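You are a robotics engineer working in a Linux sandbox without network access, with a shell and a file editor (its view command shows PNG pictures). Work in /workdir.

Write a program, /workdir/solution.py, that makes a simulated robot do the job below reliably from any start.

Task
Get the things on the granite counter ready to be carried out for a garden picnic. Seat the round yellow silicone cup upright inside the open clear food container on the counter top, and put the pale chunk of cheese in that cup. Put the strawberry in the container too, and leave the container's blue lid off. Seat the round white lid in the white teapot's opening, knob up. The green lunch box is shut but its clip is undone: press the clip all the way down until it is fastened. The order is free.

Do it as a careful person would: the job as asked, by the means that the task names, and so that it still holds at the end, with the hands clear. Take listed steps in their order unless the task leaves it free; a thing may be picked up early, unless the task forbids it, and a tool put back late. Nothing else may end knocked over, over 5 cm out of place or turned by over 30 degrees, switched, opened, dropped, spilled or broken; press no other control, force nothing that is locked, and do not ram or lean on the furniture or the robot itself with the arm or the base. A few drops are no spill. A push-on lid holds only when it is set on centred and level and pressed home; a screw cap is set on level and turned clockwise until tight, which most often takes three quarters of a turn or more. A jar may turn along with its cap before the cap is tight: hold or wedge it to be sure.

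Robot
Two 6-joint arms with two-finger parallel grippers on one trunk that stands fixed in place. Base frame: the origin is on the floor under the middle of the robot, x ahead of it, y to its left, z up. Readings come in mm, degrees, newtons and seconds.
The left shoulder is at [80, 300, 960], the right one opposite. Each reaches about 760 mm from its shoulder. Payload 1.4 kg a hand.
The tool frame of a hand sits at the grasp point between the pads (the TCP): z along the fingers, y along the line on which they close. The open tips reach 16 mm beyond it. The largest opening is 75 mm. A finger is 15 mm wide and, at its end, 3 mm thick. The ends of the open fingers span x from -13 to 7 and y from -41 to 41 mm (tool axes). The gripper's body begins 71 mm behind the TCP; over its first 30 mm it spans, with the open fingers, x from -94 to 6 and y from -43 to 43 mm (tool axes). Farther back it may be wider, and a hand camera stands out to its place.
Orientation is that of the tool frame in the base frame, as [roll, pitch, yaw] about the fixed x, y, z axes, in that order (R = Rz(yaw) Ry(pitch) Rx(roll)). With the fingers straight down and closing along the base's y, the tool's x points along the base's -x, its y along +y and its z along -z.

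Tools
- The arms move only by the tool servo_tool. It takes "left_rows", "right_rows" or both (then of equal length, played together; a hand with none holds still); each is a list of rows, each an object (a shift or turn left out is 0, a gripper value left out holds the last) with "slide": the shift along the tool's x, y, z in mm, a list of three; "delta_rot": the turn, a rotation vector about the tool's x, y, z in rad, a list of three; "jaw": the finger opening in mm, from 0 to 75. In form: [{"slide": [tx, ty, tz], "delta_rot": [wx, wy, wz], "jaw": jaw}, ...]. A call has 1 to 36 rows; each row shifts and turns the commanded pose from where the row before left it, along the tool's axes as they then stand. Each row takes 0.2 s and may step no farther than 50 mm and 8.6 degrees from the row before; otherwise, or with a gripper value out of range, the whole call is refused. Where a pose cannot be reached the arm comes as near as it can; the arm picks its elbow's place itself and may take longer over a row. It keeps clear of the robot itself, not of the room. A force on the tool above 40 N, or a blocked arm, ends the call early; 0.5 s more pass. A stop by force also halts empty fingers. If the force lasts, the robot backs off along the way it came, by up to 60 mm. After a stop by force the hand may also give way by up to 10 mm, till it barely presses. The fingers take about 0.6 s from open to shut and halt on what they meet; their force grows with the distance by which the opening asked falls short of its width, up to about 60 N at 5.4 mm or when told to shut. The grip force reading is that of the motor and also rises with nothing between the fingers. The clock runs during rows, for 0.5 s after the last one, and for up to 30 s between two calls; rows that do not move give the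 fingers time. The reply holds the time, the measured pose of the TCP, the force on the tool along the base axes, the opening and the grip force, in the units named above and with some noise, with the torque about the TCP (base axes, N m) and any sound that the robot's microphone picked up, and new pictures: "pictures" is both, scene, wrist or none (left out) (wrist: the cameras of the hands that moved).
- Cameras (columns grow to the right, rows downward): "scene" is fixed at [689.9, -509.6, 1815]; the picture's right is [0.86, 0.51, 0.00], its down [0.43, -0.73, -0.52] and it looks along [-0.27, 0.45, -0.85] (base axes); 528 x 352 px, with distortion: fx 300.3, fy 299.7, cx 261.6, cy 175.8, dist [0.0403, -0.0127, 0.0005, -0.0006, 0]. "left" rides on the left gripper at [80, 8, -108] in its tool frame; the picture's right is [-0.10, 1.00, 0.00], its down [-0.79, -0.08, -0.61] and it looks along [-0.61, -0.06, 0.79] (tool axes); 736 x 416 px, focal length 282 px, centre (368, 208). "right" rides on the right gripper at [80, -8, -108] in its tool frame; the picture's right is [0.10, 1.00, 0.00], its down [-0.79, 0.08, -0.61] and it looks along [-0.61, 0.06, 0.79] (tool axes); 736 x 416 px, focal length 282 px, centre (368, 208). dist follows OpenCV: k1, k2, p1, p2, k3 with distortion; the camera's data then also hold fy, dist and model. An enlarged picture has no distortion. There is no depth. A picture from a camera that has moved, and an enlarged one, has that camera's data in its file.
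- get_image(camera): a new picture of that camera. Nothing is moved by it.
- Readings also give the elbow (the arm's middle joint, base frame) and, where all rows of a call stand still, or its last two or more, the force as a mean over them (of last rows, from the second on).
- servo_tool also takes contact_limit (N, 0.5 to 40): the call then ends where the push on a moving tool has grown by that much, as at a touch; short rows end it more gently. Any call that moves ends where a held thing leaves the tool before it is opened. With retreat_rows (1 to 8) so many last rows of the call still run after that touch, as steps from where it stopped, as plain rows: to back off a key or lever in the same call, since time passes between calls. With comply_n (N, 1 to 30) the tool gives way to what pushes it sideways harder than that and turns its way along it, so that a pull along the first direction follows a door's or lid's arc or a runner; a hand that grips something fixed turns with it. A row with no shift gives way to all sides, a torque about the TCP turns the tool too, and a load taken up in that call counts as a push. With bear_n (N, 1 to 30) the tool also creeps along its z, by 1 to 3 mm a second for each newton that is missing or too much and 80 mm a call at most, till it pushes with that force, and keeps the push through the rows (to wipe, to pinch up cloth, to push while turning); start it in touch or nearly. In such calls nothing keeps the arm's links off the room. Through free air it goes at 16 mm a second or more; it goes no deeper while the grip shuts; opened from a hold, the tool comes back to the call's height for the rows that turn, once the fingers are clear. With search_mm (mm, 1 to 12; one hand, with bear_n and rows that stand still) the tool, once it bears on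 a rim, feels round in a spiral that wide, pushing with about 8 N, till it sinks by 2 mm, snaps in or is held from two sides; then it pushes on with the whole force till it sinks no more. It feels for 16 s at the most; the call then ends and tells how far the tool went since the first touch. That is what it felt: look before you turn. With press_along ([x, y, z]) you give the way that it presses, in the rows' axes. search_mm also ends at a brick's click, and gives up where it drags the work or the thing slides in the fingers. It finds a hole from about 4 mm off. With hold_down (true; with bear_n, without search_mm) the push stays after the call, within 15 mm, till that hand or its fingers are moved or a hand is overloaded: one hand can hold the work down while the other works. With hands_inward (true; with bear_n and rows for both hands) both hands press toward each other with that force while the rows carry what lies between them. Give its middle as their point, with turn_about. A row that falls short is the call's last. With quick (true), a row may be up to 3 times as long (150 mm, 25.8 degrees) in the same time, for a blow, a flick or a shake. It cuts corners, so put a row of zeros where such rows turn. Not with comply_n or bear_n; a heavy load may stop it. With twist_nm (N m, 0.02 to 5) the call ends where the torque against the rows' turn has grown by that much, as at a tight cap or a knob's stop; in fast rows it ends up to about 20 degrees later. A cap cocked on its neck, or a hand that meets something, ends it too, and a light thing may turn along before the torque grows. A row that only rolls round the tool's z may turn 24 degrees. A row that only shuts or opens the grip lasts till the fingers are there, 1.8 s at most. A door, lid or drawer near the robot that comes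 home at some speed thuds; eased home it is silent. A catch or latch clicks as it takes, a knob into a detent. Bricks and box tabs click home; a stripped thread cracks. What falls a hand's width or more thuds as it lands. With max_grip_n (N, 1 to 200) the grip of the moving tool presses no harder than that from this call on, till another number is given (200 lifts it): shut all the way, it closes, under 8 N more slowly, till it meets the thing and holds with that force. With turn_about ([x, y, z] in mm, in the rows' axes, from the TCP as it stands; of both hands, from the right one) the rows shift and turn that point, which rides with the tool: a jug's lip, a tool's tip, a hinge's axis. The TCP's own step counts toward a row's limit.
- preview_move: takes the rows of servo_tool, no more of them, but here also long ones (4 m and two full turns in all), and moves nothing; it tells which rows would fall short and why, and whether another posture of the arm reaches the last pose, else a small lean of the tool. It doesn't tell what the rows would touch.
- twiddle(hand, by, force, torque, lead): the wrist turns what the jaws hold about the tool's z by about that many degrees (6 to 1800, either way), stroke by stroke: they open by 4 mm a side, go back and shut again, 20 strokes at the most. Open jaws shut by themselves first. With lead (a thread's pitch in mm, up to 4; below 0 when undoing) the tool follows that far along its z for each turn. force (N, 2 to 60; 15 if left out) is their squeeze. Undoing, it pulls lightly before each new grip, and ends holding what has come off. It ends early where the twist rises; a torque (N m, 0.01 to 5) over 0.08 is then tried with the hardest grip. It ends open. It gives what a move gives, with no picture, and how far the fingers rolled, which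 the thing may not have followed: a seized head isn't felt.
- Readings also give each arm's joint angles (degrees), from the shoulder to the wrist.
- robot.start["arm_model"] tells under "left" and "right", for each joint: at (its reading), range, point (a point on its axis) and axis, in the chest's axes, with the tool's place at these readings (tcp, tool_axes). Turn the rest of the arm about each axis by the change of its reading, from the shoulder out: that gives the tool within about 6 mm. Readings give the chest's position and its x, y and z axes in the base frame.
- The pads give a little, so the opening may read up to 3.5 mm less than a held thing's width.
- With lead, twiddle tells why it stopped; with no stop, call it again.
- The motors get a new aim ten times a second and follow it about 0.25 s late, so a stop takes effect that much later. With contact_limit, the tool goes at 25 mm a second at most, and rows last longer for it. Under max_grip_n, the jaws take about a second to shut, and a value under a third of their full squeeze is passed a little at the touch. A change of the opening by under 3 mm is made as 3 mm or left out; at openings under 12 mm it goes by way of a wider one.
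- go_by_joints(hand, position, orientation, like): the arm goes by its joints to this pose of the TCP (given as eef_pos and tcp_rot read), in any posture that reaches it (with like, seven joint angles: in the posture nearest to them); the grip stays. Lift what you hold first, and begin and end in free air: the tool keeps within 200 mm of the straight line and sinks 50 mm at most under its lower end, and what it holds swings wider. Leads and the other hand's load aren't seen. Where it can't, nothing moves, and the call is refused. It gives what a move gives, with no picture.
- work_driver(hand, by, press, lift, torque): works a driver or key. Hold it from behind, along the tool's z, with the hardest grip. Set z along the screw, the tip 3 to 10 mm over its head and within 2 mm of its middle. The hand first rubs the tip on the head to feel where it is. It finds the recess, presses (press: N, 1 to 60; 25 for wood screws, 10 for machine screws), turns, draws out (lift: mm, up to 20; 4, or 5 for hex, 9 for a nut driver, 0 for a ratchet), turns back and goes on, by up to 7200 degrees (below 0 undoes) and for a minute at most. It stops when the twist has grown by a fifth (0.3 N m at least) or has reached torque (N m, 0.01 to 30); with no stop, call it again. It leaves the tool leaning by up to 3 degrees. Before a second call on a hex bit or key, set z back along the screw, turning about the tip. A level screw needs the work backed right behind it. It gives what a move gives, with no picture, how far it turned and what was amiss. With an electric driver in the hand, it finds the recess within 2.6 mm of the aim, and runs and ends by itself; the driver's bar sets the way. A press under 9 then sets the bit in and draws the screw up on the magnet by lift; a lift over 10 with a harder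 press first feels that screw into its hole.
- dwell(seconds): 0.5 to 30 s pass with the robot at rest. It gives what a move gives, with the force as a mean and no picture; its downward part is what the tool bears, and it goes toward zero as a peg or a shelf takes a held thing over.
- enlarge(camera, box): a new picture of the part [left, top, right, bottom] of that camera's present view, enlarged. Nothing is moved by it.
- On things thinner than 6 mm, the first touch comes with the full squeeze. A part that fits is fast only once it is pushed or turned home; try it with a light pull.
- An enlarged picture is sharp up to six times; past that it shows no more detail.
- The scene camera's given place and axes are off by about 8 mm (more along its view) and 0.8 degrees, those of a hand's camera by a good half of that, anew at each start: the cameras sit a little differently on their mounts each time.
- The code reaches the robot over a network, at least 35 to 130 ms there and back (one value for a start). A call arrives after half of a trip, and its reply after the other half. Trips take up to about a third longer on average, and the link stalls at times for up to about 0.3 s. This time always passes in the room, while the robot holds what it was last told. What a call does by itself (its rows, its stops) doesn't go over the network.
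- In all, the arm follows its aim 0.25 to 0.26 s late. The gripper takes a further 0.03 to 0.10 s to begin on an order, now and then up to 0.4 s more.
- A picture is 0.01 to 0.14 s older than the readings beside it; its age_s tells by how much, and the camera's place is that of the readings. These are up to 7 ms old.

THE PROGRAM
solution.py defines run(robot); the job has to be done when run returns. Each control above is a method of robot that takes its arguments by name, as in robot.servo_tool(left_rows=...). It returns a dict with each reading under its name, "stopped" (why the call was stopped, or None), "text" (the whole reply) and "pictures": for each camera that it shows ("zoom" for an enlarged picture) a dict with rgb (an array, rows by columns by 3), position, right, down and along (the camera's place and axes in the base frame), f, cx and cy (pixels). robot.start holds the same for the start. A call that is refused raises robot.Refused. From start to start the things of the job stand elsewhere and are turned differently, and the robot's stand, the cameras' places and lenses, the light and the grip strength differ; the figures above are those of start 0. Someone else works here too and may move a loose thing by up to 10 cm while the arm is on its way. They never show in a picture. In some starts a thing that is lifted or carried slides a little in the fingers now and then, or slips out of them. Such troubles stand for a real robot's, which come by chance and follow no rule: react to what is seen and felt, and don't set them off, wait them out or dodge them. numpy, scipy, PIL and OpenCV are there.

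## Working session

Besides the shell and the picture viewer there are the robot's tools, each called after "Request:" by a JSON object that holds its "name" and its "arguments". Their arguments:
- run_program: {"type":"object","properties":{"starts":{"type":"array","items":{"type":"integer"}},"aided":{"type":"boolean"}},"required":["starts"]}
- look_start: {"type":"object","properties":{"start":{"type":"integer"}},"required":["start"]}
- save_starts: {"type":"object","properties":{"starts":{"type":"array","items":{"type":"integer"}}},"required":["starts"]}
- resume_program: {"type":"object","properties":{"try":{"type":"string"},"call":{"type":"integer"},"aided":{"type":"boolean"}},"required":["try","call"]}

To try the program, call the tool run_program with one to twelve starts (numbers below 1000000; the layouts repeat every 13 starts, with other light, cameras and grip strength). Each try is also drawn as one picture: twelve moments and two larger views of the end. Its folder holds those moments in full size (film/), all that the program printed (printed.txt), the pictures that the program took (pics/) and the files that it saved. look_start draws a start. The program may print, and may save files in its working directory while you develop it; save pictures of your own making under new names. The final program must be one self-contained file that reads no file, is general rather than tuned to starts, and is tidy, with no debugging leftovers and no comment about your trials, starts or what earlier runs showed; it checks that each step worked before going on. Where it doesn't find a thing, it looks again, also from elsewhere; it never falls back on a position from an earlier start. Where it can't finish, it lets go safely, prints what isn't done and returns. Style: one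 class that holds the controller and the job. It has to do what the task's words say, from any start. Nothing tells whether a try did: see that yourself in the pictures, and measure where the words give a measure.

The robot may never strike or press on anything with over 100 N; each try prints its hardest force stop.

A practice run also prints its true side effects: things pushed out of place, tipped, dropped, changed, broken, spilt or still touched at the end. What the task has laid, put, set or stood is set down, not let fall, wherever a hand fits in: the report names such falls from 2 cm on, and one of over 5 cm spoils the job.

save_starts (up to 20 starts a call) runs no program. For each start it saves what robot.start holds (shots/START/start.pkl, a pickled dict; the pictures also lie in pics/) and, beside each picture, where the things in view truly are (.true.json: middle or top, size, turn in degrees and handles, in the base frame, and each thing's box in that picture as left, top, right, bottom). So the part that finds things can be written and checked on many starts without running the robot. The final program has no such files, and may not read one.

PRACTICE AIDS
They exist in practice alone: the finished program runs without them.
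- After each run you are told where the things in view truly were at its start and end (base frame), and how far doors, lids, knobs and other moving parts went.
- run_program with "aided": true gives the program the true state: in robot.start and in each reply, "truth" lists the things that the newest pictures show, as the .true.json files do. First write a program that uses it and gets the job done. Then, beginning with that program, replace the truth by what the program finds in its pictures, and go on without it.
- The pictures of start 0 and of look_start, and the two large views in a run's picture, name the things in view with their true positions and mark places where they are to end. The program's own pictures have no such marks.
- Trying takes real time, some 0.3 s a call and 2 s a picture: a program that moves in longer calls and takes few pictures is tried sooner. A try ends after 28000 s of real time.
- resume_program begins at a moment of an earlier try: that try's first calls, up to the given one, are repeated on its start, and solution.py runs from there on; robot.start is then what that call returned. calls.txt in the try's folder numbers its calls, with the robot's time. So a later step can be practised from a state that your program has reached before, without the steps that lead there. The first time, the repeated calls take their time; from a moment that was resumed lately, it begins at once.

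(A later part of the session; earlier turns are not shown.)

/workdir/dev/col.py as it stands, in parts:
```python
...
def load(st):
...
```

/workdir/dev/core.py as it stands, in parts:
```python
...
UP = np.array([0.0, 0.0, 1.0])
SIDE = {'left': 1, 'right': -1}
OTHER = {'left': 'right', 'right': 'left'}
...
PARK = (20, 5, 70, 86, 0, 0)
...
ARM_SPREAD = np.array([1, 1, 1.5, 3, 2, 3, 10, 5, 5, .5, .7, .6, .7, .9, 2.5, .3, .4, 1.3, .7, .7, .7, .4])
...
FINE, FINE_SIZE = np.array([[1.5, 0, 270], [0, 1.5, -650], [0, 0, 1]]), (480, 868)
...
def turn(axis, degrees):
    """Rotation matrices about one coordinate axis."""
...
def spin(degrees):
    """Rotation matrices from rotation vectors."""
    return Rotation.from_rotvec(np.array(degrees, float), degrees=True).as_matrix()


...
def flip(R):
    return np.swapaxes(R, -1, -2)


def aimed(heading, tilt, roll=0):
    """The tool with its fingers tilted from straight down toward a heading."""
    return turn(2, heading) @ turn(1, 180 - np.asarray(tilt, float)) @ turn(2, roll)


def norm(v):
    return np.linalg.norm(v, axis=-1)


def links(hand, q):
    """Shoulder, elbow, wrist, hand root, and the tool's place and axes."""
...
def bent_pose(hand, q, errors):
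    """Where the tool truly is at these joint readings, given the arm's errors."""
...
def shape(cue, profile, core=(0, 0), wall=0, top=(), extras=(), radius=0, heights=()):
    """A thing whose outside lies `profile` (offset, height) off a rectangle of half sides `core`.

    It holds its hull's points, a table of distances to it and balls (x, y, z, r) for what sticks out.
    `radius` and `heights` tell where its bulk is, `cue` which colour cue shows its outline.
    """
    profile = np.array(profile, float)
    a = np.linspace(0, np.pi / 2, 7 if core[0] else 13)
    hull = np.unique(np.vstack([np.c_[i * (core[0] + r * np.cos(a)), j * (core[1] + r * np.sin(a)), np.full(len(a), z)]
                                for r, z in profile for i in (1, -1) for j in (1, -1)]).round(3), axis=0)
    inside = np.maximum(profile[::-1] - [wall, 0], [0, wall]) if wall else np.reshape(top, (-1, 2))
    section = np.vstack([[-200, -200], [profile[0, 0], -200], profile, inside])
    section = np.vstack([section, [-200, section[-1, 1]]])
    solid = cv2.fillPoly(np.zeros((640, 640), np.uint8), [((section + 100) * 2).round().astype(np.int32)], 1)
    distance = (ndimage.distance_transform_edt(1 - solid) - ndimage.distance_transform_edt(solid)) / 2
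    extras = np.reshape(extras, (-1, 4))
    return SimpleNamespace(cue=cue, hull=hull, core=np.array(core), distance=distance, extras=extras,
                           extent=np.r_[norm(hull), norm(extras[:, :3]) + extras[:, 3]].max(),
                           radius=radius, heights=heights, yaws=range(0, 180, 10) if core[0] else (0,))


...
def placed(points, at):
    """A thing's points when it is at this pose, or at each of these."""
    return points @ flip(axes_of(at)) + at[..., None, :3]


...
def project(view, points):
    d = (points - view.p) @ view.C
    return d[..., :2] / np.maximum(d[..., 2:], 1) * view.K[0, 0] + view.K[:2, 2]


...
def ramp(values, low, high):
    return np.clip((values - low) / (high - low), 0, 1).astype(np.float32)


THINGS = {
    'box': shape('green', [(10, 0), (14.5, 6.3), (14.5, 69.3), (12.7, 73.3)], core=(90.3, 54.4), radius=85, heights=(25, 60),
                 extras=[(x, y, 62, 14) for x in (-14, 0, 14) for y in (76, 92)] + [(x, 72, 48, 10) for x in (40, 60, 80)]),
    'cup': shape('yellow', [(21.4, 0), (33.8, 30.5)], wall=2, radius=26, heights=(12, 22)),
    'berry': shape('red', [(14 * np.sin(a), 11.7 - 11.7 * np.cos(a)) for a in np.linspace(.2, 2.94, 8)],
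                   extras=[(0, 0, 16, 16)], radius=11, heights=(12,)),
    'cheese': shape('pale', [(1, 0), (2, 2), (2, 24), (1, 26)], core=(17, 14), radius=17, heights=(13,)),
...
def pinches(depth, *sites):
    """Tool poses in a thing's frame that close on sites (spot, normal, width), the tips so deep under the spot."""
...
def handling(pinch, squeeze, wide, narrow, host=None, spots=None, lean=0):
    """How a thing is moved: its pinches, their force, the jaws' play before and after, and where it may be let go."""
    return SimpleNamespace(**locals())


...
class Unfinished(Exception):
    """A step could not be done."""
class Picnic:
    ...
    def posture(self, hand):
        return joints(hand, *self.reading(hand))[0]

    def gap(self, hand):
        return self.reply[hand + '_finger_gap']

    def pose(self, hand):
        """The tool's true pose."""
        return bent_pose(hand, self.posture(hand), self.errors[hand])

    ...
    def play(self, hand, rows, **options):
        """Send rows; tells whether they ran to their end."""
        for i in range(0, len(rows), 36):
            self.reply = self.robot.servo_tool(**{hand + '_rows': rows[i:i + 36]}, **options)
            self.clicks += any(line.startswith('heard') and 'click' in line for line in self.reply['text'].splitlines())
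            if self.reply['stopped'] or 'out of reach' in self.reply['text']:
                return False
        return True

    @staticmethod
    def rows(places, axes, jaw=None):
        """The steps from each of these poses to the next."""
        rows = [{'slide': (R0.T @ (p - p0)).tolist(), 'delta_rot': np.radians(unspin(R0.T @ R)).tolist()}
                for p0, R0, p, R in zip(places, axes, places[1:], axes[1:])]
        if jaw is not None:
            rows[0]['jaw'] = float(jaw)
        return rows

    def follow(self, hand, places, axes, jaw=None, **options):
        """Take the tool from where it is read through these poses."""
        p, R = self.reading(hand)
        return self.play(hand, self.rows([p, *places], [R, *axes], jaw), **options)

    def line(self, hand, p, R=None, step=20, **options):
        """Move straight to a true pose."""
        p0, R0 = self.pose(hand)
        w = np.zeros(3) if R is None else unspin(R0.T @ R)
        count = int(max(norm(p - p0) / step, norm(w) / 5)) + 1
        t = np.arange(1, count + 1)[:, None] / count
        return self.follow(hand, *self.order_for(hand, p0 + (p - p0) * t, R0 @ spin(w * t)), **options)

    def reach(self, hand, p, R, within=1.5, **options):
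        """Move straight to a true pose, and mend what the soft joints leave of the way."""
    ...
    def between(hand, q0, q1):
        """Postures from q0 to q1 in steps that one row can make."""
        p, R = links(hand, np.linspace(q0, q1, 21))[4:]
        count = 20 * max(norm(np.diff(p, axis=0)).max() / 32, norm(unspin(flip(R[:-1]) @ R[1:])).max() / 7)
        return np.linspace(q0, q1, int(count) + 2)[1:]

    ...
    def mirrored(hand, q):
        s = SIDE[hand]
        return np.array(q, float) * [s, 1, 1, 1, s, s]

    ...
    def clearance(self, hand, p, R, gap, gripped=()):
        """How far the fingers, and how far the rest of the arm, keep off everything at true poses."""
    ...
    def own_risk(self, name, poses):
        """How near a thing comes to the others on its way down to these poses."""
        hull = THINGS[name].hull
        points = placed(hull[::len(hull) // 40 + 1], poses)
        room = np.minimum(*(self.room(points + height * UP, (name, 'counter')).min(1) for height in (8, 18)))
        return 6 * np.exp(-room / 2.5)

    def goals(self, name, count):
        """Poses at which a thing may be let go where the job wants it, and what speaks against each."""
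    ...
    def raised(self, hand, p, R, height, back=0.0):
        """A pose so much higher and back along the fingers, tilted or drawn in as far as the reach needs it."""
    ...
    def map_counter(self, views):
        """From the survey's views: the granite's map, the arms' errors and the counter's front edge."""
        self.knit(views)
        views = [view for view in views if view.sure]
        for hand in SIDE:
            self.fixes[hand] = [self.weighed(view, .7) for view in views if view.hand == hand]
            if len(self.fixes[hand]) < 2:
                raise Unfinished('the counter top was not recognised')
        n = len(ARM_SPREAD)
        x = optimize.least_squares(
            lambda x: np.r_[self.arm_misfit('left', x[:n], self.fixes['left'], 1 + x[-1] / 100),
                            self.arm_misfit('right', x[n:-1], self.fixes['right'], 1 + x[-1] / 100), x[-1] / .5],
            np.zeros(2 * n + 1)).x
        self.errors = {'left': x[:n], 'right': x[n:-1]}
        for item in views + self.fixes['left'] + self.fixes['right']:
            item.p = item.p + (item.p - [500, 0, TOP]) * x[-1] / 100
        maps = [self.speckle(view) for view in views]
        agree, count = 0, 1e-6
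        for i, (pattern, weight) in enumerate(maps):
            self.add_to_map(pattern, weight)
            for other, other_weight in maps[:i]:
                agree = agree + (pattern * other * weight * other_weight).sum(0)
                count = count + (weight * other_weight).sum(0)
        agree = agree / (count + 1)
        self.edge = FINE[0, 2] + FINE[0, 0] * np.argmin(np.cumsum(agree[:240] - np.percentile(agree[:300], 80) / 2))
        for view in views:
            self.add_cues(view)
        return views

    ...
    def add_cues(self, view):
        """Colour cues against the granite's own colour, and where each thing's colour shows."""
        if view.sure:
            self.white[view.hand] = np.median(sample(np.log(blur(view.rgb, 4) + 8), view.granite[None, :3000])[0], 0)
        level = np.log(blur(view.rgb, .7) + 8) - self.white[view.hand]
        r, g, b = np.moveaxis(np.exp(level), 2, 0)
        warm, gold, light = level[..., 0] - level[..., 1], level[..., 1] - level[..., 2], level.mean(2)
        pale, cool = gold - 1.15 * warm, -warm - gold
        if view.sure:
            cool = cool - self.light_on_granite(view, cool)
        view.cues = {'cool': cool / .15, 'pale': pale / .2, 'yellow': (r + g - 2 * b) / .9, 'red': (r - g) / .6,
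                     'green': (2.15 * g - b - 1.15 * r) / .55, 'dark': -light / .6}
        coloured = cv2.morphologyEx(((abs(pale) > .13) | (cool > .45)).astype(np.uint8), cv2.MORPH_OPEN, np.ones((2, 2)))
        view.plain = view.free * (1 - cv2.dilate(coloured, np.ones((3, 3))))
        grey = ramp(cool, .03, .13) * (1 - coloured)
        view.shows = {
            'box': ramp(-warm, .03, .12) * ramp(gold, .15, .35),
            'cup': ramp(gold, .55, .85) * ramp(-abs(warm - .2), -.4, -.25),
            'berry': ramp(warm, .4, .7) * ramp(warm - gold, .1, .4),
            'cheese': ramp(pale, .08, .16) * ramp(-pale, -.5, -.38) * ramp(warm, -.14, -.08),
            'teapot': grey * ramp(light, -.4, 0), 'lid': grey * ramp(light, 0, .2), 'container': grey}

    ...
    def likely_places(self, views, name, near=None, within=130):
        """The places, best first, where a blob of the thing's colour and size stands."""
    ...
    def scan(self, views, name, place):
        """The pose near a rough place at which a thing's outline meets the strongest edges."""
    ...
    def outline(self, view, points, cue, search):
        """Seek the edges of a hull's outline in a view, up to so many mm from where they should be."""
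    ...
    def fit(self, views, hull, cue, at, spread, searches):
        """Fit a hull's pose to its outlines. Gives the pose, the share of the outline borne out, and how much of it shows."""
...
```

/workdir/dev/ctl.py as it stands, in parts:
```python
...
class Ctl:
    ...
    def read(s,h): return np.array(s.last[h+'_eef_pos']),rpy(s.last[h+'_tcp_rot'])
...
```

View /workdir/dev/t.png

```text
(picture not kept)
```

```bash
cd /workdir/dev; python3 - <<'EOF'
import pickle,glob,collections
c=collections.Counter()
for f in glob.glob('../runs/0[12]*/log.pkl'):
    try: V,L=pickle.load(open(f,'rb'))
    except Exception as e: continue
    for n,name,kw,r in L:
        if r.get('stopped'): c[r['stopped'][:150]]+=1
        for l in r['text'].split('\n'):
            if 'reach' in l or 'heard' in l: c['TEXT '+l[:150]]+=1
for k,v in c.most_common(14): print(v,k)
EOF
grep -n "def \|# ---" core.py | sed -n 20,90p
```

```text
15 TEXT heard: click
4 stopped in row 2 (left hand): the force on the tool passed its limit at 40 N (the readings are from after the stop); the commanded pose is now the mea
4 stopped in row 3 (left hand): the arm was blocked (hand on something outside); the commanded pose is now the measured one
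4 stopped in row 2 (left hand): the held thing left the tool; the commanded pose is now the measured one
3 stopped in row 11 (left hand): the arm was blocked (hand on something outside); the commanded pose is now the measured one
3 stopped in row 10 (left hand): the arm was blocked (hand on something outside); the commanded pose is now the measured one
2 stopped in row 3 (left hand): the force on the tool passed its limit at 40 N (the readings are from after the stop); the commanded pose is now the mea
2 stopped in row 7 (left hand): the arm was blocked (hand on something outside); the commanded pose is now the measured one
1 TEXT left hand out of reach, approached as far as the arm can: row 6 (row 6: joint 6 at its end (1 is at the shoulder); short by 1.0 mm and 5.0 degrees)
1 TEXT left hand out of reach, approached as far as the arm can: row 1 (row 1: joint 6 at its end (1 is at the shoulder); short by 1.0 mm and 5.0 degrees)
1 TEXT left hand out of reach, approached as far as the arm can: row 3 (row 3: the arm can't take that pose from this posture; short by 14.0 mm and 1.0 degre
1 TEXT left hand out of reach, approached as far as the arm can: row 1 (row 1: the arm can't take that pose from this posture; short by 15.0 mm and 1.0 degre
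1 TEXT left hand out of reach, approached as far as the arm can: row 1 (row 1: the arm can't take that pose from this posture; short by 10.0 mm and 1.0 degre
1 stopped in row 1 (left hand): the force on the tool passed its limit at 40 N (the readings are from after the stop); the commanded pose is now the mea
190:def blur(image, sigma):
194:def ramp(values, low, high):
216:def pinches(depth, *sites):
236:def handling(pinch, squeeze, wide, narrow, host=None, spots=None, lean=0):
257:    def __init__(self, robot):
272:    # ---------------------------------------------------------------- moving
274:    def reading(self, hand):
279:    def posture(self, hand):
282:    def gap(self, hand):
285:    def pose(self, hand):
289:    def order_for(self, hand, p, R):
299:    def play(self, hand, rows, **options):
309:    def rows(places, axes, jaw=None):
317:    def follow(self, hand, places, axes, jaw=None, **options):
322:    def line(self, hand, p, R=None, step=20, **options):
330:    def reach(self, hand, p, R, within=1.5, **options):
340:    def between(hand, q0, q1):
346:    def swing(self, hand, q, **options):
350:    def jaws(self, hand, opening, **options):
354:    def mirrored(hand, q):
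358:    # -------------------------------------------------------------- planning
360:    def slack(self, hand, p, R):
366:    def hand_balls(self, hand):
380:    def room(self, points, skip=()):
392:    def clearance(self, hand, p, R, gap, gripped=()):
402:    def risk(self, hand, p, R, gap, out, gripped):
415:    def stances(self, hand, name, pinch, poses, play):
423:    def own_risk(self, name, poses):
430:    def goals(self, name, count):
444:    def raised(self, hand, p, R, height, back=0.0):
455:    def travel(self, hand, q, jaw=None):
479:    def vantage(self, hand, target, distance=200, steep=55, heading=None):
498:    # ------------------------------------------------- knowing where the hands are
500:    def snap(self, hand):
503:    def calibrate(self, hand, shots):
509:        def pixels(points, shift, twist=(0, 0, 0)):
548:    def view_of(self, hand, picture):
567:    def flatten(view, image, grid, size, height=0.0):
580:    def speckle(self, view):
589:    def match(first, second, search, most=150):
611:    def knit(self, views):
643:    def arm_misfit(self, hand, errors, fixes, scale=1.0):
653:    def weighed(view, roughness):
658:    def map_counter(self, views):
687:    def add_to_map(self, pattern, weight):
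692:    def register(self, view):
710:    def look(self, hand):
722:    # -------------------------------------------------------- finding the things
724:    def add_cues(self, view):
747:    def light_on_granite(view, tint):
753:        def terms(places):
765:    def evidence(self, views, name, heights):
774:    def likely_places(self, views, name, near=None, within=130):
791:    def contour(view, points, most):
804:    def scan(self, views, name, place):
826:    def outline(self, view, points, cue, search):
848:    def fit(self, views, hull, cue, at, spread, searches):
858:            def misfit(y):
867:    def find(self, views, name, near=None):
871:        def refine(at, searches):
881:    def teapot_yaw(self, views, at):
894:    def survey(self):
921:    # ------------------------------------------------------ taking and putting
923:    def turnings(self, name, at):
928:    def plan(self, name, goals, cost):
940:    def take(self, name, plan):
945:        def grasp(height):
966:    def in_hand(self, hand, name, view):
976:    def put(self, name, plan):
987:        def stance():
1015:    # ---------------------------------------------------------------- the clip
```

```bash
cd /workdir/dev; cp core.py old/core_v2.py; cat > ed.py <<'EOF'
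class Ed:
    def __init__(s,f='/workdir/dev/core.py'): s.f=f; s.s=open(f).read()
    def rep(s,a,b,n=1):
        assert s.s.count(a)==n,(a,s.s.count(a)); s.s=s.s.replace(a,b)
    def span(s,a,b,new):
        assert s.s.count(a)==1,(a,s.s.count(a))
        i=s.s.index(a); j=s.s.index(b,i+1) if b else len(s.s); s.s=s.s[:i]+new+s.s[j:]
    def save(s): compile(s.s,s.f,'exec'); open(s.f,'w').write(s.s)
EOF
python3 - <<'EOF'
from ed import Ed
e=Ed()
e.span('def handling(','    # ---------------------------------------------------------------- moving','''def handling(pinch, squeeze, wide, narrow, host=None, rest=0, spots=None, lean=0, over=0):
    """How a thing is moved: its pinches, their force and the jaws' play before and after them.

    It belongs in `host`, `rest` mm over its foot. It is carried `over` mm above that foot, and may be let go
    within the bounds `spots` of the host's frame, leaning by up to `lean` degrees.
    """
    return SimpleNamespace(**locals())


HANDLING = {
    'lid': handling(pinches(7, ([0, 0, 35], [0, 1, 0], 20)), 30, 24, 14,
                    'teapot', 109, ((0, 0), (0, 0), (110.5, 110.5)), 0, 135),
    'berry': handling(pinches(7, ([0, 0, 13], [0, 1, 0], 28)), 4, 24, 4,
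                      'container', 3, ((-40, 40), (-28, 28), (5, 18)), 10, 72),
    'cup': handling(pinches(12, ([32.8, 0, 30.5], [.93, 0, -.37], 3)), 8, 22, 10,
                    'container', 3, ((-23, 23), (-11, 11), (5, 18)), 5, 72),
    'cheese': handling(pinches(9, ([0, 0, 17], [0, 1, 0], 32), ([0, 0, 17], [1, 0, 0], 38)), 4, 24, 5,
                       'cup', 18, ((-2, 2), (-2, 2), (20, 30)), 10, 69),
    'container': handling(pinches(18, *[([x, 50 * s, 57.5], [0, s, -.1], 3) for x in (-22, 0, 22) for s in (1, -1)],
                                  *[([62 * s, 0, 57.5], [s, 0, -.1], 3) for s in (1, -1)]), 20, 22, 12)}


class Trouble(Exception):
    """Something is not as the plan needs it."""


class Picnic:
    """The controller of both arms and the job."""

    def __init__(self, robot):
        self.robot = robot
        self.reply = robot.start
        self.errors = {hand: np.zeros(len(ARM_SPREAD)) for hand in SIDE}
        self.fixes = {hand: [] for hand in SIDE}
        self.mount = {}
        self.white = {}
        self.texture = np.zeros(FINE_SIZE[::-1], np.float32)
        self.cover = np.zeros(FINE_SIZE[::-1], np.float32)
        self.edge = None
        self.at = {}
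        self.doubted = set()
        self.held = None
        self.clicks = 0
        self.chance = np.random.default_rng(0)

''')
e.rep("raise Unfinished('the counter top","raise Trouble('the counter top")
e.span('    def play(self','    @staticmethod\n    def rows','''    def play(self, hand, rows, **options):
        """Send rows; tells whether they ran to their end."""
        for i in range(0, len(rows), 36):
            self.reply = self.robot.servo_tool(**{hand + '_rows': rows[i:i + 36]}, **options)
            self.clicks += any(line.startswith('heard') and 'click' in line for line in self.reply['text'].splitlines())
            stop = self.reply['stopped']
            if stop and (self.held or 'left the tool' not in stop):
                raise Trouble(stop)
            if stop or 'out of reach' in self.reply['text']:
                return False
        return True

''')
e.span('    def reach(self','    @staticmethod\n    def between','''    def reach(self, hand, p, R, within=1.5, step=20):
        """Move straight to a true pose, and mend what the soft joints leave of the way."""
        for _ in range(4):
            if norm(self.pose(hand)[0] - p) > within:
                self.line(hand, p, R, step)
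        if norm(self.pose(hand)[0] - p) > within + 6:
            raise Trouble('the hand did not get to its place')

''')
e.span('    def goals(self','    def raised(self','')
e.span('    def travel(self','    # ------------------------------------------------- knowing','''    def hover(self, hand, p, R):
        """A pose over a grasp from which the camera sees both the thing and the granite."""
        axis = np.cross(UP, R[:, 2])
        steepen = max(np.degrees(np.arccos(-R[2, 2])) - 50, 0)
        return self.raised(hand, p, spin(steepen * axis / (norm(axis) + 1e-9)) @ R, 55, 10)

    def way_to(self, hand, q, gap):
        """The postures along the first of some ways to q that keeps well clear of everything."""
        q0 = self.posture(hand)
        ends = [bent_pose(hand, end, self.errors[hand]) for end in (q0, q)]
        ways = [[q]]
        for height in (30, 60, 110, 170):
            first, last = (self.slack(hand, *self.raised(hand, *end, height, height / 4))[0] for end in ends)
            ways += [[first, q], [last, q], [first, last, q]]
        ways.append([first, np.r_[first[0], -5, 70, 80, 0, first[5] / 2], np.r_[last[0], -5, 70, 80, 0, last[5] / 2], last, q])
        tried = []
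        for way in ways:
            path = np.vstack([self.between(hand, a, b) for a, b in zip([q0] + way, way)])
            p, R = bent_pose(hand, np.vstack([q0, path]), self.errors[hand])
            room = np.minimum(*self.clearance(hand, p, R, gap))
            if self.held and self.held.hand == hand:
                load = THINGS[self.held.name].rough @ self.held.axes.T + self.held.place
                room = np.minimum(room, self.room(load @ flip(R) + p[:, None]).min(1))
            wanted = np.minimum(25, np.minimum(room[0] + norm(p - p[0]) / 5, room[-1] + norm(p - p[-1]) / 5) - 3)
            tried.append(((wanted - room).max(), path))
            if tried[-1][0] <= 0:
                break
        return min(tried, key=lambda way: way[0])[1]

    def travel(self, hand, q, jaw=None):
        """Go to a posture round all that is in the way."""
        for _ in range(2):
            if self.follow(hand, *links(hand, self.way_to(hand, q, max(self.gap(hand), jaw or 0)))[4:], jaw=jaw):
                return
        raise Trouble('the arm did not get to its place')

    def park(self, hand):
        if abs(self.posture(hand) - self.mirrored(hand, PARK)).max() > 12:
            self.travel(hand, self.mirrored(hand, PARK))

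    def go(self, hand, p, R, jaw=None):
        """Travel to a true pose, with the other arm out of the way."""
        self.park(OTHER[hand])
        self.travel(hand, self.slack(hand, p, R)[0], jaw)

    def vantage(self, target, distance, steep, used=()):
        """A hand, a free pose from which its camera sees a spot, and its heading there, unlike those used."""
        heading, dip, away, roll = (g.ravel() for g in np.meshgrid(
            np.arange(-105, 106, 15), steep + np.arange(-20, 11, 5), distance * np.array([.8, 1, 1.25]), np.arange(-105, 106, 15)))
        gaze = aimed(heading, 90 - dip, roll)
        R = gaze @ turn(1, 20)
        cost = ((dip - steep) / 10) ** 2 + (5 * np.log(away / distance)) ** 2 + 10 * (dip < 5)
        for other in used:
            cost += 8 * np.exp(-((heading - other) / 40) ** 2)
        choices = []
        for hand in SIDE:
            p = target - away[:, None] * gaze[:, :, 2] - R @ self.mount[hand][0]
            q, slack = self.slack(hand, p, R)
            own = cost + (norm(q - self.posture(hand)) / 130) ** 2 + 4 * np.exp(-slack.clip(-50) / 5) + 1e3 * (p[:, 0] < 250)
            best = np.argsort(own)[:200]
            room = np.minimum(*self.clearance(hand, p[best], R[best], self.gap(hand)))
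            own[best] += np.maximum(25 - room, 0)
            i = best[own[best].argmin()]
            choices.append((own[i], hand, p[i], R[i], heading[i]))
        return min(choices, key=lambda choice: choice[0])[1:]

''')
e.rep("extras=extras,\n","extras=extras,\n                           rough=hull[::len(hull) // 40 + 1],")
e.rep("rough=hull[::len(hull) // 40 + 1],                           extent","rough=hull[::len(hull) // 40 + 1], extent")
e.rep('''        hull = THINGS[name].hull
        points = placed(hull[::len(hull) // 40 + 1], poses)
''','''        points = placed(THINGS[name].rough, poses)
''')
e.rep("extras=[(0, 0, 16, 16)]","extras=[(0, 0, 18, 11)]")
e.rep("'pale': pale / .2,","'pale': ramp(pale, -.3, .25) * 2.75 - 1.25 * ramp(pale, .4, .7),\n                    ")
e.span('    def fit(self','    def teapot_yaw','''    def fit(self, views, shape, count, cue, searches):
        """Fit the hull shape(x), whose `count` values scatter by 1 about 0, to its outlines.

        Gives x, the share of the outline that is borne out, and how much of it shows.
        """
        x = np.zeros(count)
        for search in searches + (3,):
            lines = [line for line in (self.outline(view, shape(x), cue, search) for view in views)
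                     if line and line.open.sum() > 3]
            if not lines:
                return x, 0.0, 0.0

            def misfit(y):
                points = shape(y)
                return np.concatenate([
                    ((project(n.view, n.spots(points)) - n.edge) * n.normal).sum(1) * n.weight for n in lines] + [y])

            x = optimize.least_squares(misfit, x, loss='cauchy', f_scale=max(.7, search / 4), max_nfev=12).x
        support = sum((n.weight * n.near * n.open).sum() for n in lines) / sum(n.open.sum() for n in lines)
        return x, support, sum(n.open.mean() for n in lines)

    def refine(self, views, name, at, searches=(8, 4), rise=0, tilt=0):
        """A thing's pose near `at`, with so much freedom to rise and tilt, and how well its outline bears that out."""
        thing = THINGS[name]
        spread = np.array([30, 30, rise, tilt, tilt, 30 * thing.core.any()])
        loose = np.diag(spread)[spread > 0]
        x, support, shown = self.fit(views, lambda x: placed(thing.hull, at + x @ loose), len(loose), thing.cue, searches)
        return at + x @ loose, support * (shown > .3)

    def find(self, views, name, near=None):
        """Where a thing stands, or None, and how well its outline bears that out."""
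        rise = 0 if any(view.sure for view in views) else 10
        tries = [self.refine(views, name, near, rise=rise)] if near is not None else []
        if not tries or tries[0][1] < .55:
            for place in self.likely_places(views, name, near):
                at, support = self.refine(views, name, self.scan(views, name, place), (10, 5), rise)
                if near is None or norm(at[:2] - near[:2]) > 8:
                    tries.append((at, support - .1 * (near is not None)))
        return max(tries, key=lambda fit: fit[1], default=(None, 0.0))

    @staticmethod
    def filled(view, name, at):
        """The share of a thing's silhouette that shows its colour."""
        area = np.zeros_like(view.free)
        cv2.fillConvexPoly(area, cv2.convexHull(project(view, placed(THINGS[name].hull, at)).astype(np.int32)), 255)
        return view.shows[name][(area & view.free) > 0].sum() / (np.count_nonzero(area & view.free) + 20)

''')
e.save()
EOF
```

```text
(no output)
```

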